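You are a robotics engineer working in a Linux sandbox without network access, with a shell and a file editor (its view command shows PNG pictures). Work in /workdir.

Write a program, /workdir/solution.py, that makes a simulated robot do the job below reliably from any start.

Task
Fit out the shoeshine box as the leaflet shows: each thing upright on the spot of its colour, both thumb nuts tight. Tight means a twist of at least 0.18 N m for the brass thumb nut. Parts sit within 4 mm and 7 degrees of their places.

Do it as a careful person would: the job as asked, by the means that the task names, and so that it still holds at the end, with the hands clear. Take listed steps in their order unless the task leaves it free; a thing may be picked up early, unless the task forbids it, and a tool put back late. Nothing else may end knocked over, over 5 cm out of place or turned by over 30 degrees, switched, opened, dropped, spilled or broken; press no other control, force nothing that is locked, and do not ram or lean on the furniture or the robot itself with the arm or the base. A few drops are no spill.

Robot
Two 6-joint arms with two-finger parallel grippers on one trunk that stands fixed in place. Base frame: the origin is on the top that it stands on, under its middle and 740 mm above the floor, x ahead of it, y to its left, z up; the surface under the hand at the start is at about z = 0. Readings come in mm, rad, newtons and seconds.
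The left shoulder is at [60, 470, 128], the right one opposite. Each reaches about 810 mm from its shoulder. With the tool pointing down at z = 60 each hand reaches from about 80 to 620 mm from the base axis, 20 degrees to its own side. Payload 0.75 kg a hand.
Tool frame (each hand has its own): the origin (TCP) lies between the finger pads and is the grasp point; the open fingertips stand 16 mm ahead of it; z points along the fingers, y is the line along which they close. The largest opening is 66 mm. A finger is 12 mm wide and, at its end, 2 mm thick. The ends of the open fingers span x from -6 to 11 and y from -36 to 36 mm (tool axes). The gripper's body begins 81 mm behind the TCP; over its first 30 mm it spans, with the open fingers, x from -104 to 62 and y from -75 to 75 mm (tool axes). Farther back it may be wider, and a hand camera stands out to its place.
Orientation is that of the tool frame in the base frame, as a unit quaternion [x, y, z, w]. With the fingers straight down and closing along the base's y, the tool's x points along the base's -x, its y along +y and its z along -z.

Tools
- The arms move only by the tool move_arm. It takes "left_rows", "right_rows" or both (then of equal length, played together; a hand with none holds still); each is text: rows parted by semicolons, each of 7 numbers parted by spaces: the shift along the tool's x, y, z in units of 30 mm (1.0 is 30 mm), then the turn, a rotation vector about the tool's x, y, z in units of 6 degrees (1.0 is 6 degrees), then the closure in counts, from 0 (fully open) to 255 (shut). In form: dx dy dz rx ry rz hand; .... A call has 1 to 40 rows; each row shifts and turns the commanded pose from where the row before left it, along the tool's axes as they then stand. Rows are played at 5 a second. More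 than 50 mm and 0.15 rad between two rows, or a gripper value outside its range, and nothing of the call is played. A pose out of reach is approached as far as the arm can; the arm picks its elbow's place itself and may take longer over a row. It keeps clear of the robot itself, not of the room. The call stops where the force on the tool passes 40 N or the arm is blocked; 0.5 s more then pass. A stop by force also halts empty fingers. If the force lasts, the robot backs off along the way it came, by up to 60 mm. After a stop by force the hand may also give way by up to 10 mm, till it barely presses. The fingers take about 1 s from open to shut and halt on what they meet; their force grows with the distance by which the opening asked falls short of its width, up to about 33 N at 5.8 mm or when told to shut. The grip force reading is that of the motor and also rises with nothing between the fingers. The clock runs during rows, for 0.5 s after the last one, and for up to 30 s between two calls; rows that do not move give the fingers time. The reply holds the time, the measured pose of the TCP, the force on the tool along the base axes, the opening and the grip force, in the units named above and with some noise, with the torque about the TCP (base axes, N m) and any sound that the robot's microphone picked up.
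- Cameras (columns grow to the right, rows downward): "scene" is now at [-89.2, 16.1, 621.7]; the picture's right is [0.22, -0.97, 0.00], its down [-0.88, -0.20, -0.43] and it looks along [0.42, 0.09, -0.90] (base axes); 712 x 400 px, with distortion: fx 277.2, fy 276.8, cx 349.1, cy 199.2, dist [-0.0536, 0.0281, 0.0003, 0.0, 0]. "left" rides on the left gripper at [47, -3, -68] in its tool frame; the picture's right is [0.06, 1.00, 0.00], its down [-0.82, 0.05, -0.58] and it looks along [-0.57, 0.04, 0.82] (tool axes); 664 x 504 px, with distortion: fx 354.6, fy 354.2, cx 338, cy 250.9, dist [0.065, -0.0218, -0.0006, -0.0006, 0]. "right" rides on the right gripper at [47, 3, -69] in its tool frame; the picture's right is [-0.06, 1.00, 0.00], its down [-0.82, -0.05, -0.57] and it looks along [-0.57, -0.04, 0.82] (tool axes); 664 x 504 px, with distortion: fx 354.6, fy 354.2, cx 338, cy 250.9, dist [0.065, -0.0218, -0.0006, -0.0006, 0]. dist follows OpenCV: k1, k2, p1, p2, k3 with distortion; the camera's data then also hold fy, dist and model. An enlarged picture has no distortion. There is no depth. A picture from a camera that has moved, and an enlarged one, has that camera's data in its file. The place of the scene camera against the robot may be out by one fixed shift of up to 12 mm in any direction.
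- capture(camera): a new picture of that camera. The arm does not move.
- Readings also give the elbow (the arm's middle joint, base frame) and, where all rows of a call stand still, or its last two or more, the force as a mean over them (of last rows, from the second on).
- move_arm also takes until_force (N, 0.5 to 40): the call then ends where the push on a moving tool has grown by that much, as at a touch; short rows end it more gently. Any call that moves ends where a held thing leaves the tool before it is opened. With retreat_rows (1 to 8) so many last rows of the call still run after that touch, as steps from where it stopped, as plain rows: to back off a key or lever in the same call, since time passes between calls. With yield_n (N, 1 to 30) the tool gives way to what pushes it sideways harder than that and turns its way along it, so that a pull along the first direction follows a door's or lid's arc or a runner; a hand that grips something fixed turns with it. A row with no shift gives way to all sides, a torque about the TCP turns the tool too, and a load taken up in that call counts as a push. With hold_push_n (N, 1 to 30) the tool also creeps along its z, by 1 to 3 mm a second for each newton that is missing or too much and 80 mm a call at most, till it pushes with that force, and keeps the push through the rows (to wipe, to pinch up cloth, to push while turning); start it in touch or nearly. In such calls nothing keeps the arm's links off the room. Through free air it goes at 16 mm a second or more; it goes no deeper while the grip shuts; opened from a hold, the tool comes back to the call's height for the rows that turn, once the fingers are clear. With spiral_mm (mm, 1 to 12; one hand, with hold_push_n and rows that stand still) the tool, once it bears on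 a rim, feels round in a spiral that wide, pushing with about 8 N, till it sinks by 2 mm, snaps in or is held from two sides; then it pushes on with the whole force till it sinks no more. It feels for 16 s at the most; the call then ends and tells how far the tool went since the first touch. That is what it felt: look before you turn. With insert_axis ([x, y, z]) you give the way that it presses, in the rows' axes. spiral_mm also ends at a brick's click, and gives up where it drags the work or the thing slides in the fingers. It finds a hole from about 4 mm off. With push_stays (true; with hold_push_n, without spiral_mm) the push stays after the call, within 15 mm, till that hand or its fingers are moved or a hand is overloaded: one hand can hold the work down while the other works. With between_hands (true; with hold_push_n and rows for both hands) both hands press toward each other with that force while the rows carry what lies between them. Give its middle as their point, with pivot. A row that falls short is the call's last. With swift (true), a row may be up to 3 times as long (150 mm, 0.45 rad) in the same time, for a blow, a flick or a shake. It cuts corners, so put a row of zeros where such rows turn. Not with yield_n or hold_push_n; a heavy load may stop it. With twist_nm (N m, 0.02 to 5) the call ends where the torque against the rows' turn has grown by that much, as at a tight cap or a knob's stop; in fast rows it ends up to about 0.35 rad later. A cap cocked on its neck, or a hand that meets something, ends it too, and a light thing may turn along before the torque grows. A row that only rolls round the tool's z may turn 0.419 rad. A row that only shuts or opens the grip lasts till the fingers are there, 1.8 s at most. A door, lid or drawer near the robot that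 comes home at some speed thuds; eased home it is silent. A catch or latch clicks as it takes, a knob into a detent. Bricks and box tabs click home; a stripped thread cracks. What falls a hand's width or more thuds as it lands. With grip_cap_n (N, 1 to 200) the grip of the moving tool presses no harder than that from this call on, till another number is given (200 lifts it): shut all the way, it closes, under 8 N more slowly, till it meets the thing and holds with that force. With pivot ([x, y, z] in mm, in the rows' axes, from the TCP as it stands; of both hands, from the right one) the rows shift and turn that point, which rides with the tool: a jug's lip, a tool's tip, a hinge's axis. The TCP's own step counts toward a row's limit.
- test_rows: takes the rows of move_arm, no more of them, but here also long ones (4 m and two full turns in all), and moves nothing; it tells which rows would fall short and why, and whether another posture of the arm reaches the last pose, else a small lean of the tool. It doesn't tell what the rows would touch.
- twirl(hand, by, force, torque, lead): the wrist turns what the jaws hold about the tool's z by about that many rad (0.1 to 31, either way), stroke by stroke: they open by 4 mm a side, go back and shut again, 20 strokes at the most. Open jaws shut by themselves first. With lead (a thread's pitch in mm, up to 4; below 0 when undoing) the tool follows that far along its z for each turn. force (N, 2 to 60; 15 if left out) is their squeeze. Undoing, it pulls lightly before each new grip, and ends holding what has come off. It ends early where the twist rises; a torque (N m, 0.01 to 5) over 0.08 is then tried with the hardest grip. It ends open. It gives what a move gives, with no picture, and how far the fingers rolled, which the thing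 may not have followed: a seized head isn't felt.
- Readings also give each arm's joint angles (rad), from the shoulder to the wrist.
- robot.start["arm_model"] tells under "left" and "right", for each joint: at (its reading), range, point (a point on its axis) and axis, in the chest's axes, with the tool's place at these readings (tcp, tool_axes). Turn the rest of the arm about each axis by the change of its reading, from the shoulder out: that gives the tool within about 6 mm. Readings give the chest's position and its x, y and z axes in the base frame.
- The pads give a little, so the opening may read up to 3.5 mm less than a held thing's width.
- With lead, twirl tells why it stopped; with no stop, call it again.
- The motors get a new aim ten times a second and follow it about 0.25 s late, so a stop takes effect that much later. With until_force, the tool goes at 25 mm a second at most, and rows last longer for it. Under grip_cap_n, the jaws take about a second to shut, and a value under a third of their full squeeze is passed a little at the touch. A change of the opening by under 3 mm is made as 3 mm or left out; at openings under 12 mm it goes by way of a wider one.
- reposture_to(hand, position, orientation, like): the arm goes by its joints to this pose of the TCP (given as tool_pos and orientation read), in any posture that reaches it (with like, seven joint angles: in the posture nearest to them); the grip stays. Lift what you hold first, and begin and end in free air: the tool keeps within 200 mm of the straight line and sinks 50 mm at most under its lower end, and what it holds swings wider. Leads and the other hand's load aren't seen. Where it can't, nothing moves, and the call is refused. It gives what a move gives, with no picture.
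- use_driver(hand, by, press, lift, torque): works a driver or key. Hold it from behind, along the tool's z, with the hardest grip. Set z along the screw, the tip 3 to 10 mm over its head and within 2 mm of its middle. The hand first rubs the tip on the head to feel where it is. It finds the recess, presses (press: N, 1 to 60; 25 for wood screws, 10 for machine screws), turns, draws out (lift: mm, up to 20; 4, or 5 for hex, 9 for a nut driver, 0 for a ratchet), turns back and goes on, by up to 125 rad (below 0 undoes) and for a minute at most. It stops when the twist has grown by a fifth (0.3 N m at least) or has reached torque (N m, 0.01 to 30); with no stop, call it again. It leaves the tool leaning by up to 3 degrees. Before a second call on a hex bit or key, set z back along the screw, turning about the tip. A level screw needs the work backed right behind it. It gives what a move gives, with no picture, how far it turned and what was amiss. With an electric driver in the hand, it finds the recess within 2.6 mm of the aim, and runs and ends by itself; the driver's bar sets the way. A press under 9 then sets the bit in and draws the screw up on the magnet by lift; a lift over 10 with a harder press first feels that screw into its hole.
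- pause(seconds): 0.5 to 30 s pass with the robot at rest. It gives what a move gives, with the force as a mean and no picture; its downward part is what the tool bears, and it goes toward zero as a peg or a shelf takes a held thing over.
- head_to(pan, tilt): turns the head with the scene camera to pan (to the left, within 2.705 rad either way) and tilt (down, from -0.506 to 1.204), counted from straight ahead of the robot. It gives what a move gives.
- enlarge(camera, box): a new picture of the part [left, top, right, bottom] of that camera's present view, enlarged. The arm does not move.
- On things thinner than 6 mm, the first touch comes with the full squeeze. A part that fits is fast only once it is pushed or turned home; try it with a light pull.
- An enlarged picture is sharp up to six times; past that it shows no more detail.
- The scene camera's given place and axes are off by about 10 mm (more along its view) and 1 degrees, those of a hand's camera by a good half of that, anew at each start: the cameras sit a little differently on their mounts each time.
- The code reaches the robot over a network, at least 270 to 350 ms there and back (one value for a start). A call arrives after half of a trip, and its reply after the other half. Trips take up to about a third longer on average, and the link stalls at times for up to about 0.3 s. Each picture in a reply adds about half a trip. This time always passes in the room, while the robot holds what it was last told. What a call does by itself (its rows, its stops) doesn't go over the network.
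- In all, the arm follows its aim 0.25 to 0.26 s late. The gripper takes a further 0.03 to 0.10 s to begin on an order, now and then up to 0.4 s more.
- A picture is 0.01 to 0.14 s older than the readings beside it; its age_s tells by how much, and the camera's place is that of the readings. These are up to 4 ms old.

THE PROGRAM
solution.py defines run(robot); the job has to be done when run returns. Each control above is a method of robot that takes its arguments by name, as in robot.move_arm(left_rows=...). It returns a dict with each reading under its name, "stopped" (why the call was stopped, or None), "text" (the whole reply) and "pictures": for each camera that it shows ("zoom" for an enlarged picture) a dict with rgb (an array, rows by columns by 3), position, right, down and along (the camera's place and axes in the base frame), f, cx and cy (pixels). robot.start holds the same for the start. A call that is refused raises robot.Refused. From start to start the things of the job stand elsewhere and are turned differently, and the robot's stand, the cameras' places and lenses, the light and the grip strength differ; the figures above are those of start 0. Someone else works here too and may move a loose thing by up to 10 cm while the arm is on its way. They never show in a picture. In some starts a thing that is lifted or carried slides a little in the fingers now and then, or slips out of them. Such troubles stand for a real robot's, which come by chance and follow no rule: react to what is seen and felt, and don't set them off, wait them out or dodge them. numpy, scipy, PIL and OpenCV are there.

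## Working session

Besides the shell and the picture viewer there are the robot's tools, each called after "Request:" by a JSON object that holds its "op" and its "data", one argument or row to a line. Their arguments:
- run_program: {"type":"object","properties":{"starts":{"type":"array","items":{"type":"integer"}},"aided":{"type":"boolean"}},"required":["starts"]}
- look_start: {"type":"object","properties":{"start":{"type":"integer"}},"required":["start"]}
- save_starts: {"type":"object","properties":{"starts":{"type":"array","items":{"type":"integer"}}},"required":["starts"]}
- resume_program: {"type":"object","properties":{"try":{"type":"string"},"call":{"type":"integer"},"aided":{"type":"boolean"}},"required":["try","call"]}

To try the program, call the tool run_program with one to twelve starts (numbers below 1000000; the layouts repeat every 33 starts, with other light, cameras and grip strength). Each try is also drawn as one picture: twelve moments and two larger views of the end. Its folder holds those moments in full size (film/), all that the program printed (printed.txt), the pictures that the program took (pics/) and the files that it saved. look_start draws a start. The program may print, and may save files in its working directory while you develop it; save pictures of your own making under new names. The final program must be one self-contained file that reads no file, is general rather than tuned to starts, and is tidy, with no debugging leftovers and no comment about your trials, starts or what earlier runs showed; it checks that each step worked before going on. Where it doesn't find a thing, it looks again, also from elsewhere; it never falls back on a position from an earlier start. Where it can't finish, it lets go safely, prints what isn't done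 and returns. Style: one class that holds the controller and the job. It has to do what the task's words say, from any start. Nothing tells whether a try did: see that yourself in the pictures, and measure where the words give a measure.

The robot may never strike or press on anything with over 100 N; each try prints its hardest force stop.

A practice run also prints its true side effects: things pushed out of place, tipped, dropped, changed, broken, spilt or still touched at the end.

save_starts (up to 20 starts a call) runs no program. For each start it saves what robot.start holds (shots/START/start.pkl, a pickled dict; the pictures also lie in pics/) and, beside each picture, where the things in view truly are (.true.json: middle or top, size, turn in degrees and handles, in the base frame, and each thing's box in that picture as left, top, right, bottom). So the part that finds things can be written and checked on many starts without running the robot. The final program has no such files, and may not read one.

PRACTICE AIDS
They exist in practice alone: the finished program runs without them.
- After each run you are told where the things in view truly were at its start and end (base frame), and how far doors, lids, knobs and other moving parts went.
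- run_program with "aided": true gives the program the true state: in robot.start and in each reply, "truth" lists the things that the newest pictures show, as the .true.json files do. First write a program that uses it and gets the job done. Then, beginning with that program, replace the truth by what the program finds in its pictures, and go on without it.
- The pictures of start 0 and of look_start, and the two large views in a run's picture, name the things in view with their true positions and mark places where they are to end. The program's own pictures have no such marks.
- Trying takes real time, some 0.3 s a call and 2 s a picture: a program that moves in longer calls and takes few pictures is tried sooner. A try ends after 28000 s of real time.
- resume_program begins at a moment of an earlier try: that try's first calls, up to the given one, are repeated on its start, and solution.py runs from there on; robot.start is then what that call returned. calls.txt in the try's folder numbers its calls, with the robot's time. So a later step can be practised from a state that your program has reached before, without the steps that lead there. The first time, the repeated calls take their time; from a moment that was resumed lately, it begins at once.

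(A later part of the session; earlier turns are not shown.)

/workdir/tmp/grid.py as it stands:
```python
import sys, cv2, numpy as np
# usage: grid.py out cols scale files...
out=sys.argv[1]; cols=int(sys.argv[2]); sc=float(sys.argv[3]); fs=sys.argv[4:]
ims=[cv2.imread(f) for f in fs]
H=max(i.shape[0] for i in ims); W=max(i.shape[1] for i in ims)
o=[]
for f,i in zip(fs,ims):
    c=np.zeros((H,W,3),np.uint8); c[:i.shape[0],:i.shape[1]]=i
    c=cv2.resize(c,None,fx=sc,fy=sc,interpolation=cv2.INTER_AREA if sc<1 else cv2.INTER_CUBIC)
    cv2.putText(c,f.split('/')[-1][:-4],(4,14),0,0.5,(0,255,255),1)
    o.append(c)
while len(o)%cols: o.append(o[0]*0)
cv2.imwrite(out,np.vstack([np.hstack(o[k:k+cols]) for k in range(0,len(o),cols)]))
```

```bash
cd /workdir; echo "--- 31"; sed -n '/PLAN short divider 2/,$p' runs/032_start31/log.txt | sed 's/the commanded pose is now the measured one//; s/  */ /g' | cut -c1-210 | head -40; echo "--- 30";  grep -n "TROUBLE" runs/032_start30/log.txt | head -3; grep -E "PLAN|DONE|STOPOVER|MISPL" runs/032_start30/log.txt | cut -c1-120 | head -8; grep -B24 -A22 -m1 "TROUBLE" runs/032_start30/log.txt | sed 's/  */ /g' | cut -c1-230
```

```text
--- 31
== 117 t275 PLAN short divider 2 left cost 15.4 direct True grasp [46.6 -0.0 41.0 | -174.2 0.0 45.4]
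 119 left sees short divider 2: True 0.97 n118 s2.1 [-0.4 -4.2 0.1 | -0.3 0.1 0.4] OFF -4.5 1.8 0.0 yaw 0.7
120 move_arm None left hand out of reach, approached as far as the arm can: row 4 (row 4: the arm would meet the robot's body; short by 4.0 mm and 0.0 rad)
TROUBLE 121 the left arm was held up on its way
RECOVER 121
 122 opening 23.5 -> 23.5 force 0.1
 124 opening 66.0 -> 65.9 force 0.0
== 127 t303 PLAN short divider 2 left cost 19.2 direct True grasp [43.9 -0.0 40.8 | -177.4 0.0 30.5]
 129 left sees short divider 2: True 0.98 n69 s0.5 OFF -4.6 1.6 0.0 yaw 0.7
130 move_arm None left hand out of reach, approached as far as the arm can: row 4 (row 4: the arm would meet the robot's body; short by 6.0 mm and 0.0 rad)
TROUBLE 131 the left arm was held up on its way
RECOVER 131
 132 opening 23.5 -> 23.5 force 0.0
 134 opening 66.0 -> 65.7 force 0.0
== 137 t330 PLAN short divider 2 left cost 19.6 direct False grasp [49.1 -0.0 40.7 | -169.7 0.0 60.0]
 139 left sees short divider 2: True 1.00 n81 s0.2 OFF -4.8 1.8 0.0 yaw 0.7
140 move_arm None left hand out of reach, approached as far as the arm can: row 5 (row 5: the arm would meet the robot's body; short by 8.0 mm and 0.0 rad)
TROUBLE 141 the left arm was held up on its way
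RECOVER 141
 142 opening 23.2 -> 23.2 force 0.0
 144 opening 66.0 -> 65.9 force 0.0
== 147 t358 PLAN short divider 2 left cost 20.1 direct True grasp [46.6 -0.0 41.0 | -174.2 0.0 45.4]
 149 left sees short divider 2: True 1.00 n74 s0.5 OFF -4.7 1.2 0.0 yaw 0.7
150 move_arm None left hand out of reach, approached as far as the arm can: row 4 (row 4: the arm would meet the robot's body; short by 6.0 mm and 0.0 rad)
TROUBLE 151 the left arm was held up on its way
RECOVER 151
 152 opening 23.8 -> 23.8 force 0.0
 154 opening 66.0 -> 66.0 force 0.0
== 157 t385 PLAN short divider 2 left cost 19.8 direct True grasp [41.1 -0.0 40.0 | -179.4 0.0 15.3]
 159 left sees short divider 2: True 1.00 n90 s0.5 OFF -4.6 1.6 0.0 yaw 0.7
 161 left sees short divider 2: True 1.00 n85 s0.8 OFF -4.7 1.4 0.0 yaw 0.7
 163 align 1.7/1.8(3) 0.7/0.4(2)
165 move_arm None left hand out of reach, approached as far as the arm can: row 2 (row 2: the arm would meet the robot's body; short by 4.0 mm and 0.0 rad)
 165 lower False 0.7/29.4(2) 0.5/17.6(2) f [-0.9, 0.6, 2.0]
TROUBLE 165 the fingers met something at the short divider 2
RECOVER 165
 166 opening 23.4 -> 23.4 force 0.1
 168 opening 66.0 -> 65.8 force 0.1
== 171 t421 PLAN short divider 2 left cost 20.5 direct True grasp [43.9 -0.0 40.8 | -177.4 0.0 30.5]
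 173 left sees short divider 2: True 1.00 n72 s0.3 OFF -4.5 1.6 0.0 yaw 0.7
--- 30
131:TROUBLE 145 the short divider 1 has turned in the fingers
176:TROUBLE 191 the short divider 1 is not where it was
206:TROUBLE 217 the short divider 1 is not where it was
== 44 t90 PLAN long divider left cost 2.7 direct True grasp [-16.9 0.0 40.8 | 0.0 160.5 0.0]
DONE long divider [-1.3 -0.7 -0.6 | -0.0 0.3 179.9]
== 81 t182 PLAN short divider 2 right cost 3.1 direct True grasp [31.1 -0.0 40.7 | -169.7 0.0 60.0]
DONE short divider 2 [0.3 -0.0 -0.9 | -0.2 -0.4 -180.0]
== 125 t310 PLAN short divider 1 right cost 3.7 direct True grasp [40.1 -0.0 40.7 | -169.7 0.0 60.0]
== 187 t479 PLAN short divider 1 right cost 0.5 direct True grasp [29.4 -0.0 38.8 | -180.0 0.0 0.0]
== 213 t558 PLAN short divider 1 right cost 0.5 direct True grasp [-32.1 0.0 40.0 | 0.0 170.3 0.0]
== 236 t629 PLAN short divider 1 right cost 0.6 direct True grasp [-41.1 0.0 40.0 | 0.0 170.3 0.0]
 113 right sees box: True 0.89 n373 s0.7 // 0.89 n373 s0.5 [0.2 -0.1 -0.0 | 0.0 -0.0 0.0] OFF -6.1 -0.8 -0.5 yaw 0.2
 114 scene sees box: True 0.93 n1123 s1.0 OFF -6.1 -0.9 -0.5 yaw 0.2
 114 scene sees short divider 2: True 1.00 n126 s1.0 OFF -5.8 -1.5 0.8 yaw 0.2
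 115 shuffle 0.8/-1.6 f [-6.2, -3.9, -0.1]
 116 right sees short divider 2: True 1.00 n35 s0.8 OFF -5.5 -1.5 0.5 yaw 0.3
 in hand [24.9 0.2 25.6 | -66.0 -0.2 -167.2] opening 3.9
 116 right sees box: True 0.82 n309 s0.8 // 0.82 n309 s0.3 [-0.0 -0.4 -0.0 | -0.0 0.0 0.1] OFF -5.8 -0.9 -0.5 yaw 0.2
 117 scene sees box: True 0.93 n1111 s1.2 OFF -5.9 -1.0 -0.5 yaw 0.2
 117 scene sees short divider 2: True 0.99 n125 s0.8 OFF -6.7 -1.4 0.5 yaw 0.2
 118 shuffle 0.6/1.0 f [-0.6, -0.4, 1.9]
 120 lower True 0.6/3.0(2) 0.5/1.5(2) 0.4/0.1(4) f [-0.2, -0.7, 4.1]
 121 opening 13.0 -> 14.0 force 0.1
 124 right sees short divider 2: True 0.95 n74 s0.8 OFF -7.5 -1.0 0.1 yaw -0.8
DONE short divider 2 [0.3 -0.0 -0.9 | -0.2 -0.4 -180.0]
== 125 t310 PLAN short divider 1 right cost 3.7 direct True grasp [40.1 -0.0 40.7 | -169.7 0.0 60.0]
 127 right sees short divider 1: True 1.00 n81 s0.8 OFF -5.8 -1.0 0.0 yaw -0.1
 129 right sees short divider 1: True 1.00 n98 s0.3 OFF -5.9 -1.1 -0.0 yaw -0.1
 135 align 1.8/0.8(1) 2.1/-6.7(0) 1.2/-7.6(-1) 1.7/-8.1(-1) 1.0/-6.6(-1) 0.7/-5.0(-0)
 138 lower True 0.7/24.0(-0) 1.4/15.3(2) 1.7/9.7(3) 0.3/0.8(1) f [-1.4, -4.8, 0.6]
 139 opening 0.0 -> 3.9 force 28.3
 141 right sees short divider 1: True 0.91 n58 s0.6 OFF -5.7 -1.8 0.5 yaw -0.7
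 in hand [33.3 0.1 26.5 | -60.0 -0.3 -169.4] opening 3.9
 144 right sees short divider 1: False 0.44 n62 s1.7 [1.2 -0.1 -0.3 | -0.0 -1.1 -0.1] // 0.65 n48 s4.7 [16.1 -0.2 -8.9 | 0.2 -18.9 -0.0] // 0.54 n43 s2.5 [20.7 0.4 -15.0 | 0.4 -26.5 -0.4] OFF 3.4 -0.2 32.1 yaw -0.8
 145 scene sees short divider 1: None OFF 4.4 -0.2 32.1 yaw -0.8
TROUBLE 145 the short divider 1 has turned in the fingers
RECOVER 145
 149 right sees short divider 1: True 0.77 n47 s1.9 [6.3 -0.4 -3.0 | 1.3 -14.3 0.9] // 0.62 n45 s1.7 [5.6 0.4 -1.4 | 1.4 -13.7 0.3] // 0.71 n41 s1.3 [6.4 0.5 -5.3 | 1.3 -15.8 0.2] OFF 3.0 0.2 29.3 yaw 0.1
 in hand [33.5 0.6 21.9 | 80.4 1.7 159.9] opening 3.9
 149 right sees box: True 0.73 n415 s2.9 [-0.6 0.4 -0.2 | 0.0 -0.0 -0.3] // 0.74 n418 s0.9 [-0.2 0.6 -0.2 | 0.0 0.0 -0.7] OFF -7.2 -0.5 -0.5 yaw -0.0
 150 scene sees box: True 0.87 n325 s3.2 [-0.1 -1.0 0.3 | -0.0 0.0 -0.2] // 0.86 n334 s0.4 [-0.1 -1.0 0.0 | -0.0 0.0 -0.3] OFF -6.9 -0.4 -0.5 yaw -0.2
 150 scene sees short divider 1: False 0.39 n33 s5.5 [0.7 -1.4 -18.4 | -0.8 -16.0 0.8] // 0.32 n31 s3.1 [4.3 -2.0 -15.9 | -0.2 -15.5 1.5] OFF 3.3 0.2 29.6 yaw 0.1
 152 align 1.9/3.5(6) 0.8/1.0(4)
 153 right sees short divider 1: False 0.56 n31 s1.5 [-0.6 -0.3 -3.5 | -0.2 -3.4 0.2] // 0.60 n42 s2.2 [2.3 -0.3 -0.6 | -0.7 -5.8 -0.0] // 0.44 n75 s3.3 [4.3 -3.1 -4.0 | -4.7 -15.2 1.3] OFF -6.4 -1.1 28.3 yaw -0.5
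 154 scene sees short divider 1: False 0.30 n103 s4.9 [8.7 6.1 -9.1 | 7.1 -16.5 -0.4] // 0.38 n114 s3.4 [-11.8 -5.7 -26.9 | 0.3 -10.4 2.4] OFF -6.4 -1.1 28.3 yaw -0.5
 157 right sees short divider 1: True 0.74 n61 s1.8 [9.2 -2.8 -13.1 | -1.4 -9.1 1.4] // 0.76 n49 s1.0 [3.3 -0.2 0.3 | -0.2 5.2 -0.3] // 0.21 n89 s2.6 [-15.5 4.6 33.4 | -0.4 31.6 -4.2] OFF -5.6 -6.2 14.2 yaw 0.6
 in hand [29.7 1.9 30.7 | 92.6 -1.0 152.5] opening 3.9
 157 right sees holder: True 0.85 n427 s7.7 [0.9 -2.8 0.1 | -0.1 -0.0 -2.1] // 0.85 n422 s1.7 [1.2 -2.9 0.2 | -0.0 -0.0 -2.5] OFF -5.8 -1.1 0.0 yaw -0.7
 158 scene sees holder: True 0.84 n577 s2.3 [-1.0 0.9 0.2 | 0.0 -0.0 0.0] // 0.85 n574 s0.4 [-1.1 1.1 -0.0 | 0.0 -0.0 0.1] OFF -5.4 -1.3 0.0 yaw -0.6
 158 scene sees short divider 1: True 0.86 n149 s5.3 [-1.8 0.5 -9.5 | -0.3 -7.4 -0.4] // 0.95 n153 s3.3 [-3.2 1.3 -10.9 | -0.2 -8.5 -1.1] OFF -5.6 -1.4 2.1 yaw -0.4
 161 lower True 0.0/12.3(4) 0.2/6.5(4) 0.6/2.0(4) 0.6/-2.4(5) f [-1.1, -2.6, 5.4]
 162 opening 13.0 -> 14.0 force 0.0
 166 scene seeks short divider 1: 0.78@528,-688 0.76@244,-688 0.61@348,-688 0.61@404,-688 0.61@436,-688
 NOT FOUND short divider 1 0.30 n133 s6.1 [11.7 -17.5 -0.2 | -0.0 -0.0 11.9] // 0.35 n102 s5.9 [-7.8 21.4 -0.1 | 0.0 -0.0 -11.5] // 0.23 n143 s6.2 [-9.8 22.7 -0.1 | 0.0 -0.0 -11.9] // 0.23 n148 s6.0 [8.3 -18.3 -0.2 | -0.0 -0.0 11.
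RECOVER 171
 172 opening 20.0 -> 19.9 force 0.0
 174 opening 66.0 -> 66.1 force 0.0
 177 right sees right fingers: True 1.00 n89 s0.7 
```

```bash
cd /workdir; sed -n '150,180p' runs/032_start30/log.txt | sed 's/  */ /g' | cut -c1-200; cd runs/032_start30; python ../../tmp/grid.py ../../tmp/w.png 3 0.6 v141_right.jpg v144_right.jpg v145_scene.jpg v149_right.jpg v150_scene.jpg v153_right.jpg v154_scene.jpg v157_right.jpg v158_scene.jpg
```

```text
RECOVER 171
 172 opening 20.0 -> 19.9 force 0.0
 174 opening 66.0 -> 66.1 force 0.0
 177 right sees right fingers: True 1.00 n89 s0.7 
 177 right sees box: True 0.88 n525 s3.5 [-0.7 -1.0 0.2 | -0.1 0.0 -0.1] OFF -6.4 -0.6 -0.5 yaw -0.2
 177 right seeks short divider 1: 
 NOT FOUND short divider 1 
 179 right sees right fingers: True 1.00 n87 s0.6 
 179 right sees box: True 0.96 n380 s2.1 [-0.5 0.1 -0.2 | -0.0 0.1 -0.0] OFF -6.6 -0.7 -0.5 yaw -0.2
 179 right seeks short divider 1: 
 NOT FOUND short divider 1 
 181 right sees right fingers: True 1.00 n90 s0.5 
 181 right sees box: True 1.00 n83 s3.0 [0.5 0.4 0.3 | -0.0 -0.0 -0.0] OFF -6.5 -0.5 -0.5 yaw -0.2
 181 right seeks short divider 1: 0.51@524,-696 0.46@576,-696
 NOT FOUND short divider 1 0.57 n30 s3.6 [-18.1 17.9 -0.0 | 0.0 -0.0 2.7] // 0.68 n29 s3.4 [9.3 -19.1 0.0 | -0.0 -0.0 -0.2]
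 183 right sees right fingers: True 0.98 n86 s0.5 
 183 right sees box: True 0.96 n309 s1.8 [0.1 -0.4 0.4 | -0.1 -0.0 -0.0] OFF -6.4 -0.4 -0.5 yaw -0.3
 183 right seeks short divider 1: 0.37@136,340 0.31@88,280
 NOT FOUND short divider 1 0.32 n77 s3.4 [37.4 9.0 -0.0 | -0.0 0.0 -2.5] // 0.19 n42 s3.0 [-0.5 27.0 0.1 | 0.0 -0.0 -2.7]
 186 left sees left fingers: True 0.99 n84 s0.7 
 186 left sees box: True 0.79 n384 s0.7 OFF -6.6 -0.4 -0.5 yaw -0.2
 186 left seeks short divider 1: 0.89@508,-648 0.86@512,-680 0.78@496,-648 0.77@500,-680 0.75@264,-640
 186 left sees short divider 1: True 0.81 n27 s5.5 [-34.1 58.9 -0.1 | 0.0 -0.1 7.6] OFF 209.0 -551.2 -14.0 yaw -11.5
== 187 t479 PLAN short divider 1 right cost 0.5 direct True grasp [29.4 -0.0 38.8 | -180.0 0.0 0.0]
 189 right sees short divider 1: True 0.71 n120 s5.2 [-2.8 0.4 -0.0 | -0.2 0.1 7.2] // 0.74 n120 s3.7 [-4.2 0.2 -0.3 | -0.2 0.0 7.2] OFF 212.6 -552.5 -14.0 yaw -4.3
 191 right sees short divider 1: False 0.55 n76 s2.1 [0.0 1.4 0.6 | 0.1 0.1 -0.1] // 0.59 n135 s1.3 [-0.2 1.3 0.5 | -0.0 0.0 1.3] OFF 212.6 -552.5 -14.0 yaw -4.3
TROUBLE 191 the short divider 1 is not where it was
RECOVER 191
 192 opening 23.6 -> 23.8 force 0.1
 194 opening 66.0 -> 66.1 force 0.0
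 196 scene seeks short divider 1: 0.81@500,-688 0.75@244,-688 0.66@532,-688 0.62@340,-688 0.62@440,-688
```

View /workdir/tmp/w.png

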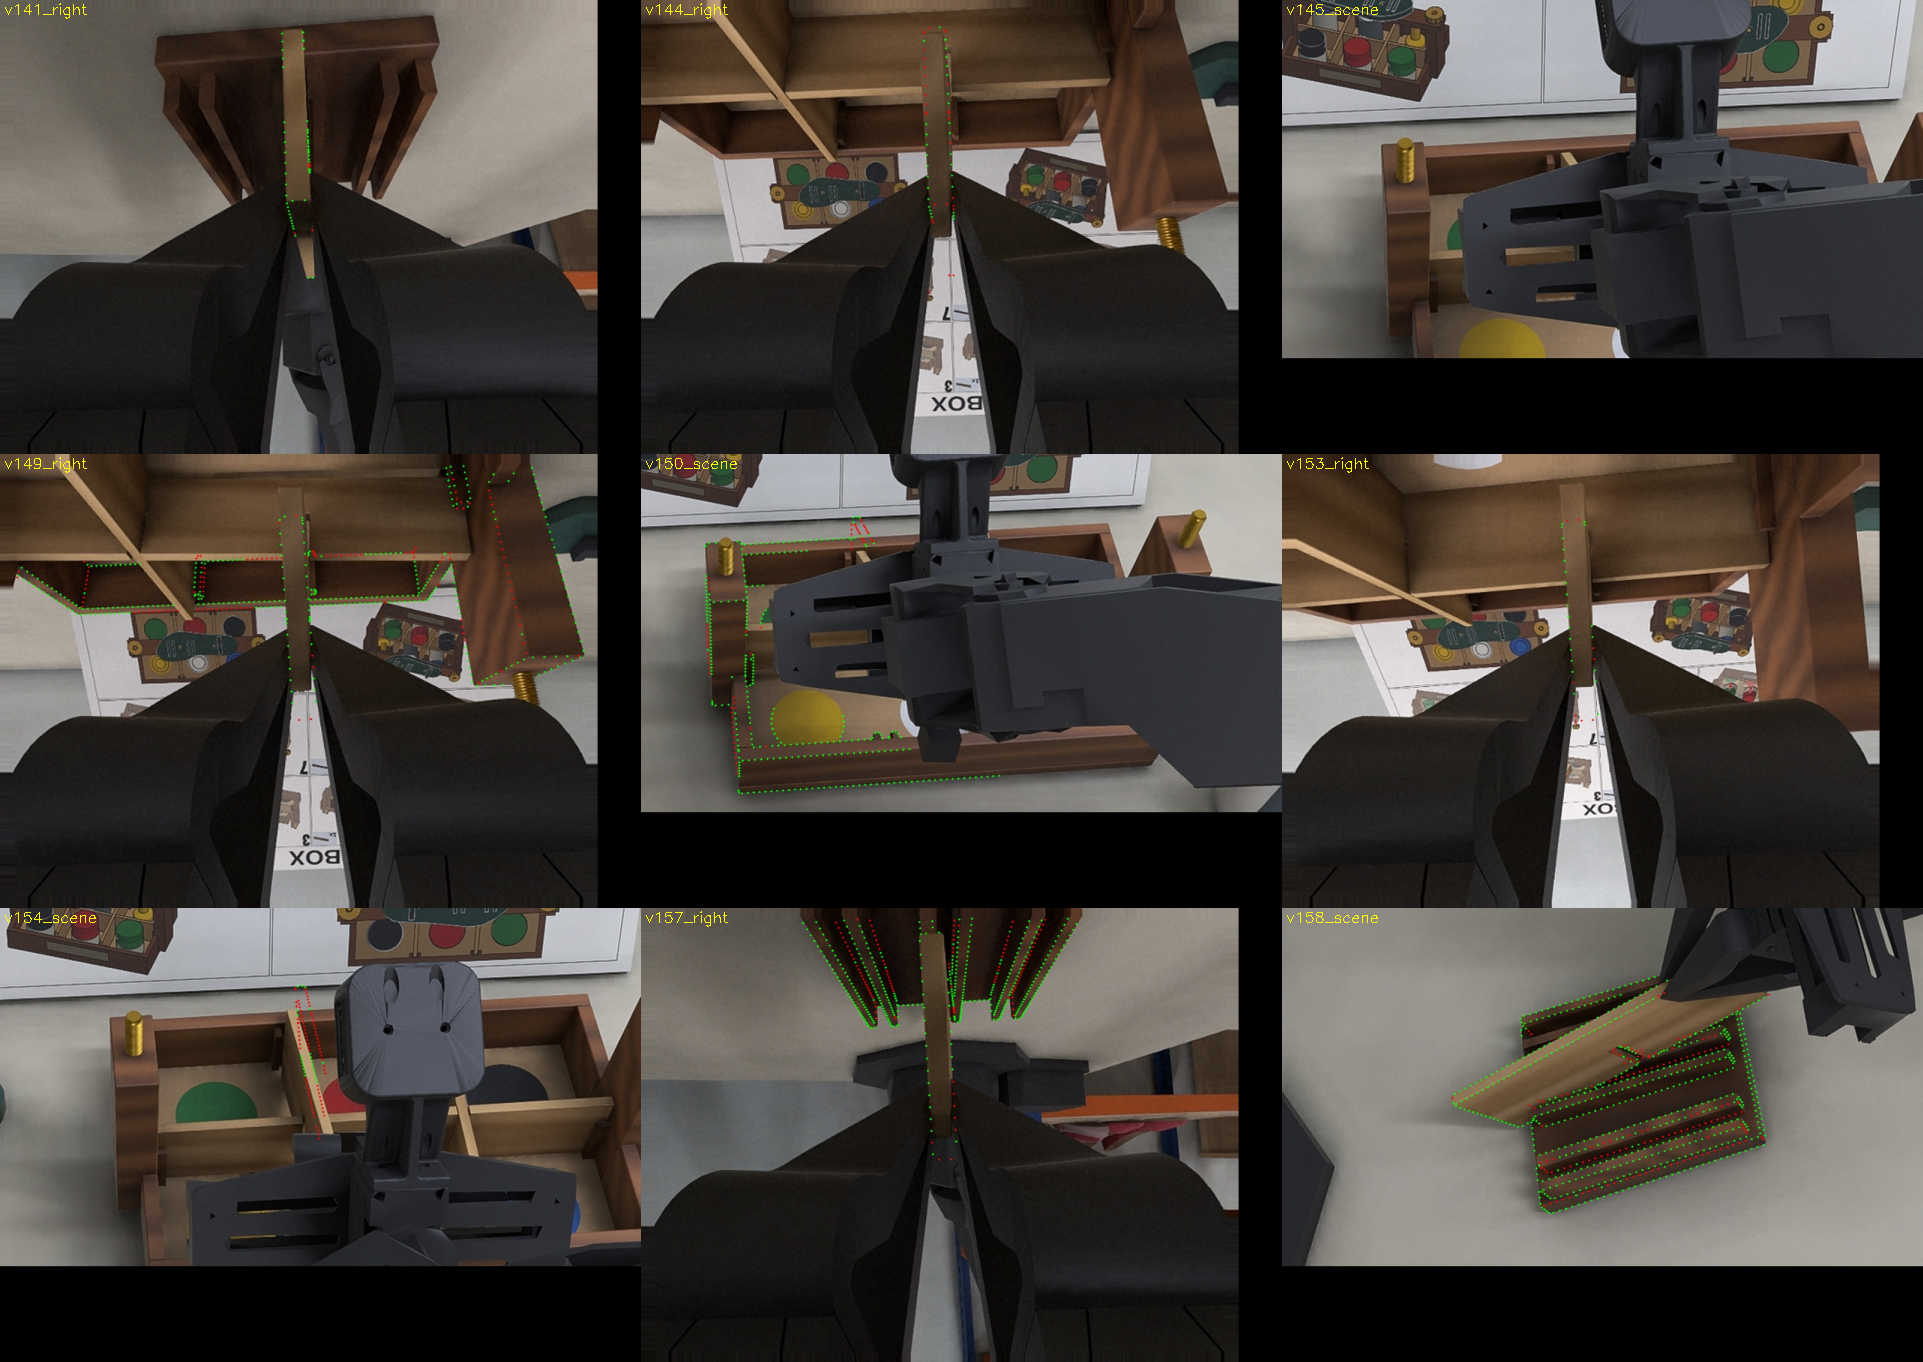

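```bash
cd /workdir; ls; wc -l src/*.py; cat src/build.sh; df -h /workdir | tail -1
```

```text
__pycache__
dev
pics
runs
shots
solution.py
src
start0
tmp
   119 src/dbg.py
   450 src/p1_geometry.py
   276 src/p2_vision.py
   469 src/p4_control.py
   189 src/p5_plan.py
   350 src/p6_job.py
     4 src/p9_run.py
    25 src/t1.py
    28 src/t2.py
     2 src/t3.py
    39 src/t4.py
    38 src/t5.py
    23 src/t6.py
     2 src/t7.py
     6 src/t8.py
  2020 total
#!/bin/bash
# build.sh [test.py]: with a test file, a debug build; without, the final program
cd /workdir/src
if [ -n "$1" ]; then cat p[1-8]*.py dbg.py "$@" > ../solution.py; else cat p[1-9]*.py > ../solution.py; fi
python -m pyflakes ../solution.py 2>/dev/null | head; python -m py_compile ../solution.py
/dev/vda        252G  8.3G   73G  11% /
```

```bash
cd /workdir; cat src/p1_geometry.py
```

```text
"""Fits out the shoeshine box as its leaflet shows.

Every thing has a small solid model whose edges are fitted to the pictures. One Kalman filter
joins these fits into the places of the things and the errors of the arms and cameras. Grasps
and paths are planned over a height map of the table. Lengths are in mm, angles in rad, and a
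pose is a 4 x 4 matrix.
"""
import math
from collections import Counter
from contextlib import suppress
from functools import lru_cache
from itertools import product
from types import SimpleNamespace

import cv2
import numpy as np
from scipy.spatial import ConvexHull
from scipy.spatial.transform import Rotation


# ---------------------------------------------------------------------------- poses

def shift(x=0.0, y=0.0, z=0.0):
    pose = np.eye(4)
    pose[:3, 3] = x, y, z
    return pose


def turn(x=0.0, y=0.0, z=0.0):
    pose = np.eye(4)
    pose[:3, :3] = cv2.Rodrigues(np.array([x, y, z], float))[0]
    return pose


def twist(six):
    """The pose with this shift and rotation vector."""
    pose = turn(*six[3:])
    pose[:3, 3] = six[:3]
    return pose


def untwist(pose):
    return np.r_[pose[:3, 3], Rotation.from_matrix(pose[:3, :3]).as_rotvec()]


def inverse(pose):
    back = np.eye(4)
    back[:3, :3] = pose[:3, :3].T
    back[:3, 3] = -pose[:3, :3].T @ pose[:3, 3]
    return back


def apply(pose, points):
    return np.asarray(points) @ pose[:3, :3].T + pose[:3, 3]


def slerp(start, end, share):
    return start @ twist(share * untwist(inverse(start) @ end))


def yaw_of(pose):
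    return math.atan2(pose[1, 0], pose[0, 0])


def tilt_of(pose):
    return math.acos(np.clip(pose[2, 2], -1, 1))


def level(pose, z):
    """The upright pose at the same place and heading, at height z."""
    return shift(pose[0, 3], pose[1, 3], z) @ turn(z=yaw_of(pose))


# ---------------------------------------------------------------------------- solids

COLOURS = dict(
    table=(150, 147, 137), dark=(95, 58, 40), floor=(150, 118, 80), light=(150, 112, 65),
    brass=(160, 120, 25), blue=(35, 80, 170), white=(195, 197, 210), yellow=(180, 145, 25),
    black=(70, 70, 77), red=(165, 40, 40), green=(45, 115, 55), sole=(38, 68, 62),
    shade=(75, 56, 32), hole=(25, 18, 14), bore=(150, 112, 25), robot=(28, 28, 30),
    rib=(40, 40, 42), paper=(190, 190, 195))
# Against the table, as logarithms: red less green, blue less green, least and most lightness.
TINTS = dict(
    red=(0.95, 0.08, -1.0, -0.3), green=(-0.6, -0.38, -1.0, -0.35), blue=(-0.55, 0.6, -1.0, -0.2),
    yellow=(0.16, -0.85, -0.9, 0.25), black=(-0.04, 0.12, -1.5, -0.6), white=(-0.03, 0.09, -0.1, 0.4),
    dark=(0.27, -0.12, -1.3, -0.45), light=(0.19, -0.27, -1.0, -0.1), sole=(-0.36, 0.02, -1.3, -0.7),
    paper=(-0.025, 0.075, 0.1, 0.4))


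def solid(corners, colour, lines=(), rings=(), cone=None):
    """A convex body, with the lines, rings and round side that a camera may see as edges."""
    corners = np.array(corners, float)
    planes = np.unique(ConvexHull(corners).equations.round(6), axis=0)
    faces = planes[:, :3].copy()
    if cone:
        faces[:, 0], faces[:, 1] = np.hypot(faces[:, 0], faces[:, 1]), 0
    middle = (corners.min(0) + corners.max(0)) / 2
    return SimpleNamespace(
        corners=corners, planes=planes, faces=faces, colour=COLOURS[colour], middle=middle,
        radius=np.linalg.norm(corners - middle, axis=1).max(),
        lines=[(corners[i], corners[j]) for i, j in lines], rings=rings, cone=cone)


def block(xs, ys, zs, colour):
    lines = [(i, i | bit) for i in range(8) for bit in (1, 2, 4) if not i & bit]
    return solid(list(product(xs, ys, zs)), colour, lines)


def cone(low, high, colour, x=0.0, y=0.0, rings=(0, 1), side=True):
    """An upright cone between two circles, each given as (radius, height)."""
    around = np.arange(32) * np.pi / 16
    circles = [(x, y, *low), (x, y, *high)]
    corners = [(x + 1.002 * r * np.cos(a), y + 1.002 * r * np.sin(a), z)
               for r, z in (low, high) for a in around]
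    body = solid(corners, colour, rings=[circles[i] for i in rings], cone=circles)
    body.cone = circles if side else None
    return body


def disc(radius, z, colour, x=0.0, y=0.0):
    return cone((radius, z), (radius, z + 0.05), colour, x, y, rings=(1,), side=False)


def wedge(corners, colour, lines=()):
    """A wedge that rises from its first corner to its third, cut into steps for the height map."""
    body = solid(corners, colour, lines)
    (low, y, foot), (high, _, top) = corners[0], corners[2]
    back = body.corners[:, 0].min()
    body.steps = [np.array(list(product((low + (high - low) * k / 20, back), (-y, y),
                                        [foot + (top - foot) * (k + 1) / 20]))) for k in range(20)]
    return body


def moved(body, pose):
    """A body with straight edges, at another pose."""
    return SimpleNamespace(**dict(
        vars(body), corners=apply(pose, body.corners), planes=body.planes @ inverse(pose),
        faces=body.faces @ pose[:3, :3].T, middle=apply(pose, body.middle),
        lines=[apply(pose, line) for line in body.lines]))


def skin(solids, spacing, facing):
    """Points over those faces of the solids that do not look away from a direction."""
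    points = []
    for body in solids:
        hull = ConvexHull(body.corners)
        for a, b, c in body.corners[hull.simplices[hull.equations[:, :3] @ facing > -0.3]]:
            n = int(max(np.linalg.norm([b - a, c - a, c - b], axis=1)) / spacing * 1.5) + 1
            i, j = np.nonzero(np.add.outer(np.arange(n + 1), np.arange(n + 1)) <= n)
            points.append(a + np.outer(i / n, b - a) + np.outer(j / n, c - a))
    points = np.vstack(points)
    thinned = points[np.unique(np.round(points / spacing), axis=0, return_index=True)[1]]
    return np.vstack([thinned] + [body.corners for body in solids if len(body.corners) < 20])


# ---------------------------------------------------------------------------- the things

FLOOR, RIM, POST_TOP, STUD_TOP, STUD_X, SLOT_X = 12.0, 46.0, 122.0, 147.0, 126.0, 39.0
BAR_TOP = POST_TOP + 12
FINGERTIP, PADS = shift(3.6, 0, 15.8), shift(3.6, 0, 8)
LEANS = (-0.45, -0.22, 0, 0.17, 0.34, 0.51, 0.68)
SPOTS = dict(blue=(-79, 35), white=(0, 35), yellow=(79, 35),
             black=(-79, -35), red=(0, -35), green=(79, -35))
SOLE = [(-84, 0), (-80.2, 11.3), (-67.4, 19.3), (-51.7, 21), (-26.3, 18.4), (0, 18.3),
        (25.7, 27.6), (43.9, 30.3), (61.3, 30.2), (74.8, 25.6), (82.5, 17), (84.8, 8.5),
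        (74.4, -8.6), (62.3, -19.4), (42.9, -29.2), (26.2, -30.3), (-24.5, -23.1), (-66, -19.7),
        (-79.8, -12.1)]


def box_solids():
    solids = [block((-116, 116), (-68, 68), (4, FLOOR), "floor")]
    for s in (-1, 1):
        solids += [block((-124, 124), (68 * s, 76 * s), (4, RIM), "dark"),
                   block((116 * s, 124 * s), (-68, 68), (4, RIM), "dark"),
                   block((116 * s, 135.8 * s), (-19.8, 19.8), (FLOOR, POST_TOP), "dark"),
                   cone((4, POST_TOP), (4, STUD_TOP), "brass", STUD_X * s, rings=(), side=False)]
        for t in (-1, 1):
            solids.append(block((110 * s, 116 * s), (2.9 * t, 6.9 * t), (FLOOR, 42), "dark"))
            solids += [block((x + 2.9 * t, x + 6.9 * t), (62 * s, 68 * s), (FLOOR, 42), "dark")
                       for x in (-SLOT_X, SLOT_X)]
    return solids + [disc(22, FLOOR, colour, *spot) for colour, spot in SPOTS.items()]


def holder_solids():
    return [block((-50, 50), (-45, 45), (0, 12), "dark")] + [
        block((-45, 45), (y + 4.2 * s, y + 8.2 * s), (12, 26), "dark")
        for y in (-35, 0, 35) for s in (-1, 1)]


def divider_solids(upper, lower):
    """A divider from its upper and lower stretches; the walls of an upper notch lie in shade."""
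    walls = [x for xs in upper for x in xs][1:-1]
    return ([block(xs, (-2.5, 2.5), (22, 44), "light") for xs in upper]
            + [block(xs, (-2.5, 2.5), (0, 22), "light") for xs in lower]
            + [solid(block((x - 0.02, x + 0.02), (-2.48, 2.48), (22, 43.98), "shade").corners,
                     "shade") for x in walls])


def bottle_solids(colour):
    return [cone((20, 0), (20, 69.5), colour), cone((20, 69.5), (10, 79), colour, rings=()),
            cone((12.7, 80), (12.7, 94.8), colour)]


def jar_solids(colour):
    return [cone((23, 0), (23, 32), colour, rings=(0,)),
            cone((23, 32), (20.5, 40), colour, rings=(), side=False),
            cone((22.3, 40), (22.3, 55.6), colour)]


def brush_solids():
    return [cone((16, 0), (15, 17), "black", rings=(), side=False),
            cone((17, 17), (17, 27.3), "yellow"),
            cone((17, 27.3), (8, 33), "yellow", rings=(), side=False),
            cone((8, 33), (8, 60), "yellow", rings=()),
            cone((8, 60), (10.2, 75), "yellow", rings=(1,))]


def nut_solids():
    return [cone((9, 0), (9, 5.4), "brass", rings=(), side=False),
            cone((15.15, 5.4), (15, 16), "brass"), disc(4.2, 16, "bore")]


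def bar_solids():
    solids = [block((-140, 140), (-15.9, 15.9), (0, 12), "dark")]
    for s in (-1, 1):
        solids += [disc(4.65, 12, "hole", STUD_X * s),
                   cone((4, 12), (3.4, 23), "light", 35 * s, rings=(), side=False)]
    return solids


def footrest_solids():
    solids = []
    for part in ([16, 17, 18, 0, 1, 2, 3, 4], [4, 5, 15, 16], list(range(5, 16))):
        n = len(part)
        lines = [(i + k, (i + 1) % n + k) for i in range(n) for k in (0, n)
                 if (part[(i + 1) % n] - part[i]) % len(SOLE) == 1]
        solids.append(solid([(*SOLE[i], z) for z in (0, 12) for i in part], "sole", lines))
    return (solids + [disc(4.3, 12, "hole", x) for x in (-35, 35)]
            + [block((-49.9, -43.1), (-17.8, 17.8), (12, 21.6), "rib")]
            + [block((x - 2, x + 2), (-12.1, 20), (12, 13), "rib") for x in (8, 18, 48, 58)])


def leaflet_solids():
    corners = [(x, y, z) for y in (-210, 210) for x, z in ((0, 0), (-193, 0), (-153, 265))]
    return [wedge(corners, "paper", [(0, 3), (2, 5), (0, 2), (3, 5)])]


def rings(*circles, x=0.0, y=0.0):
    """Eight points on each level circle, given as (radius, height)."""
    return [(x + radius * math.cos(a), y + radius * math.sin(a), z)
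            for radius, z in circles for a in np.arange(8) * np.pi / 4]


def on_sheet(*rows):
    """Points on the leaflet, from rows of (height along the sheet, places across it)."""
    return [(-up / 2, y, 0.866 * up) for up, ys in rows for y in ys]


def kind(solids, marks, symmetry=1, width=0.0, tip=0.0, offsets=(0,), seats=(), gates=()):
    """What is known of a sort of thing.

    marks: colours, each with points that show it and points that do not;
    symmetry: how many turns about its upright leave it the same (24 stands for round);
    width, tip, offsets: its width in the grip, the fingertips' height and their places along it;
    seats: its places in the box; gates: heights over the seat where it may catch on the way in.
    """
    return SimpleNamespace(
        solids=solids, width=width, tip=tip, offsets=offsets, seats=seats, gates=gates,
        marks=[(colour, list(inside), list(outside)) for colour, inside, outside in marks],
        grasps=[shift(offset, 0, tip + 5 * abs(math.sin(lean))) @ turn(z=flip) @ turn(y=np.pi - lean)
                @ inverse(FINGERTIP) for offset, lean, flip
                in product(offsets, LEANS, (0,) if symmetry > 1 else (0, np.pi))],
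        turns=[turn(z=2 * np.pi * k / symmetry) for k in range(symmetry)], round=symmetry > 2,
        top=max(body.corners[:, 2].max() for body in solids),
        skin=skin(solids, 5, (0, 0, -1)) if seats else None)


def cell_kind(solids, colour, inside, outside, width, tip):
    return kind(solids, [(colour, rings(*inside), rings(*outside))], 24, width, tip,
                seats=[shift(*SPOTS[colour], FLOOR)], gates=(44,))


def bottle_kind(colour):
    return cell_kind(bottle_solids(colour), colour, [(6, 95), (15, 74)], [(21, 95), (28, 74)], 40, 54)


def jar_kind(colour):
    return cell_kind(jar_solids(colour), colour, [(6, 56), (16, 56)], [(30, 56)], 44.6, 41)


def divider_kind(upper, lower, offsets, seats, gates):
    end = upper[-1][1]
    marks = [("light", product(np.linspace(8 - end, end - 8, 8), [0], (30, 40)),
              product((-end - 10, end + 10), [0], (30, 40)))]
    return kind(divider_solids(upper, lower), marks, 2, 5, 23, offsets, seats, gates)


SHORT_DIVIDER = divider_kind(
    [(-67, 67)], [(-67, -3), (3, 67)], (-42, -33, -24),
    [shift(x, 0, FLOOR) @ turn(z=np.pi / 2) for x in (-SLOT_X, SLOT_X)], (44, 31, 22))
NUT = kind(nut_solids(), [("yellow", rings((10, 16)), rings((22, 16)))], 24, 29.5, 4, (-3.3,),
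           [shift(x, 0, BAR_TOP) for x in (-STUD_X, STUD_X)], (13,))
KINDS = {
    "box": kind(box_solids(), [(colour, rings((10, FLOOR), x=x, y=y), ())
                               for colour, (x, y) in SPOTS.items()]
                + [("dark", product(range(-100, 101, 40), (-72, 72), [RIM]), ())]),
    "leaflet": kind(leaflet_solids(), [(
        "paper", on_sheet((292, (60, 120, 200)), (245, (-135, -35, 80)), (150, (-125, 55)),
                          *[(up, (-201, -25, 15, 201)) for up in (14, 45, 75)]),
        on_sheet((45, (-220, -130, -70, 60, 140, 220)), (210, (-220, -150, -50, 50, 150, 220)),
                 (-10, (-190, 0, 190)), (314, (-190, 0, 190))))]),
    "holder": kind(holder_solids(), [("dark", product((-40, 0, 40), (-42, -18, 18, 42), [16]),
                                      rings((80, 16)))], 2),
    "long divider": divider_kind([(-115, -42.2), (-35.8, 35.8), (42.2, 115)], [(-115, 115)],
                                 (-60, -15, 0, 15, 60), [shift(z=FLOOR)], (30,)),
    "short divider 1": SHORT_DIVIDER,
    "short divider 2": SHORT_DIVIDER,
    "brush": cell_kind(brush_solids(), "yellow", [(4, 75), (3, 52), (12, 30)], [(18, 75), (25, 30)],
                       18, 52),
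    "white bottle": bottle_kind("white"),
    "blue bottle": bottle_kind("blue"),
    "green jar": jar_kind("green"),
    "red jar": jar_kind("red"),
    "black jar": jar_kind("black"),
    "bar": kind(bar_solids(), [("dark", product(range(-132, 133, 24), (-9, 9), [12]),
                                [*product((-150, 150), (-9, 0, 9), [12]),
                                 *product((-120, -40, 40, 120), (-26, 26), [12])])],
                2, 32, 3, (-122, -60, -15, 0, 15, 60, 122), [shift(z=POST_TOP)], (25,)),
    "nut 1": NUT,
    "nut 2": NUT,
    "footrest": kind(footrest_solids(), [("sole", [(0.92 * x, 0.7 * y, 12) for x, y in SOLE],
                                          [(1.1 * x, 1.4 * y, 12) for x, y in SOLE])],
                     1, 43, 4, (-14,), [shift(z=BAR_TOP)], (11,)),
}
IN_HOLDER = {"long divider": shift(0, 35, 12), "short divider 1": shift(0, 0, 12),
             "short divider 2": shift(0, -35, 12)}
STEPS = [name for name in KINDS if KINDS[name].seats]
PLAINEST_FIRST = ("box", "leaflet", "holder", "bar", "footrest", "blue bottle", "green jar",
                  "red jar", "black jar", "brush", "white bottle", "nut 1", "nut 2")


# ---------------------------------------------------------------------------- the robot

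HANDS = ("left", "right")
UPPER_ARM, FOREARM, WRIST = 305.9, 300.0, 199.7
LOWEST = np.array([-2.9, -1.5, 0.28, -1.6, 0.2, -2.95])
HIGHEST = np.array([2.9, 1.38, 2.8, 1.6, 2.14, 2.95])
LEVERS = np.array([600, 600, 450, 250, 250, 250])
CLOSURES = ((0, 5.6, 9.9, 22.1, 34.9, 49.9, 66), (255, 235, 215, 170, 120, 60, 0))
HAND_BODY = [block((-38, 30), (-76, 76), (-110, -81), "robot"),
             block((38, 62), (-14, 14), (-100, -71), "robot"),
             block((-114, -38), (-24, 24), (-140, -92), "robot"),
             block((-40, 32), (-32, 32), (-225, -110), "robot")]
LINK = [block((-33, 33), (-33, 33), (-20, 310), "robot")]
UPPER_ARM_BACK = [(-85, y, 300) for y in (-25, 25)]
FOREARM_UNDERSIDE = [(35, y, z) for y in (-30, 0, 30) for z in range(150, 320, 15)]
ARM_BASE = [cone((108, 0), (108, 16), "robot"), cone((74, 16), (74, 78), "robot"),
            cone((52, 78), (52, 165), "robot"), block((-210, -60), (-55, 55), (0, 70), "robot")]
POLE = [cone((56, 0), (56, 20), "robot"), cone((40, 20), (40, 130), "robot"),
        wedge([(x, y, z) for y in (-32, 32) for x, z in ((25, 130), (-40, 130), (-210, 560))],
              "robot")]


def links(shoulder, joints):
    """The frames of upper arm, forearm and tool; the z of each runs along its link."""
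    waist, lift, elbow, roll, pitch, spin = joints
    upper = shift(*shoulder) @ turn(z=waist) @ turn(y=lift)
    fore = upper @ shift(z=UPPER_ARM) @ turn(y=elbow)
    tool = fore @ shift(z=FOREARM) @ turn(z=roll) @ turn(y=pitch) @ turn(z=spin) @ shift(z=WRIST)
    return upper, fore, tool


def joints_for(shoulder, tool):
    """The joints, elbow up, that give this pose; beyond reach, those of the stretched arm."""
    x, y, z = tool[:3, 3] - WRIST * tool[:3, 2] - shoulder
    out = math.hypot(x, y)
    bend = (out * out + z * z - UPPER_ARM ** 2 - FOREARM ** 2) / (2 * UPPER_ARM * FOREARM)
    elbow = math.acos(max(-1.0, min(1.0, bend)))
    waist = math.atan2(y, x)
    lift = math.atan2(out, z) - math.atan2(FOREARM * math.sin(elbow),
                                           UPPER_ARM + FOREARM * math.cos(elbow))
    rest = (turn(z=waist) @ turn(y=lift + elbow)).T @ tool
    return np.array([waist, lift, elbow, math.atan2(rest[1, 2], rest[0, 2]),
                     math.acos(max(-1.0, min(1.0, rest[2, 2]))),
                     math.atan2(rest[2, 1], -rest[2, 0])])


def joint_errors(errors, joints):
    """How far the joints stand from their readings: offsets, and give under the arm's weight."""
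    upper, fore = math.sin(joints[1]), math.sin(joints[1] + joints[2])
    hand = math.sin(joints[1] + joints[2] + joints[4])
    return errors[:6] + (0, errors[6] * upper + errors[7] * fore, errors[8] * fore, 0,
                         errors[9] * hand, 0)


@lru_cache(maxsize=64)
def finger_solids(opening):
    sections = [((-1.35, 8.6), (-0.1, 1.5), 15.8), ((-19, 18.3), (4.9, 23.5), -33),
                ((-27, 26), (7.2, 27), -55), ((-27, 28), (9.7, 27), -81)]
    return [solid([(x, s * (opening / 2 + y), z) for xs, ys, z in sections
                   for x, y in product(xs, ys)], "robot", [(0, 2), (2, 3), (0, 4), (3, 7)])
            for s in (-1, 1)]


@lru_cache(maxsize=64)
def hand_skin(opening):
    return np.vstack([skin(finger_solids(opening), 3.5, (0, 0, 1)), skin(HAND_BODY, 7, (0, 0, 1))])


# ---------------------------------------------------------------------------- height map

MAP_CORNER, MAP_CELL, MAP_SHAPE = np.array([-260, -860]), 2.0, (860, 540)
MARGINS = (2, 4, 8, 14, 26, 40)
TABLE_CORNER, RACK_CORNER = (-80, -700), (-765, 35)


def height_maps(bodies, edges):
    """How high things stand over each cell of the table, grown by each of the margins.

    A wall rises at the table's far edge, and a rack stands off the near end of its left edge;
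    edges tells where these two are.
    """
    heights = np.full(MAP_SHAPE, -50, np.float32)
    parts = [apply(pose, corners) for pose, solids in bodies for body in solids
             for corners in getattr(body, "steps", [body.corners])]
    for corners in sorted(parts, key=lambda corners: corners[:, 2].max()):
        cells = np.round((corners[:, :2] - MAP_CORNER) / MAP_CELL).astype(np.int32)
        cv2.fillConvexPoly(heights, cv2.convexHull(cells), float(corners[:, 2].max()))
    wall, rack = (edges + [(0, 0), RACK_CORNER] - MAP_CORNER) // int(MAP_CELL)
    heights[:, wall[0]:] = heights[rack[1]:, :rack[0]] = 1000
    sizes = [2 * int(margin / MAP_CELL) + 1 for margin in MARGINS]
    return [cv2.dilate(heights, cv2.getStructuringElement(cv2.MORPH_ELLIPSE, (size, size)))
            + margin * (0.7 + margin / 100) for size, margin in zip(sizes, MARGINS)]


def clearance(maps, points, floor):
    """The widest margin that all points keep; 0 if they touch a thing or are under floor."""
    if points[:, 2].min() < floor:
        return 0
    cells = ((points[:, :2] - MAP_CORNER) / MAP_CELL + 0.5).astype(int)
    index = np.ravel_multi_index((cells[:, 1], cells[:, 0]), MAP_SHAPE, mode="clip")
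    heights = points[:, 2]
    for margin, grown in zip(MARGINS[::-1], maps[::-1]):
        near = heights < grown.take(index)
        if not near.any():
            return margin
        index, heights = index[near], heights[near]
    return 0
```

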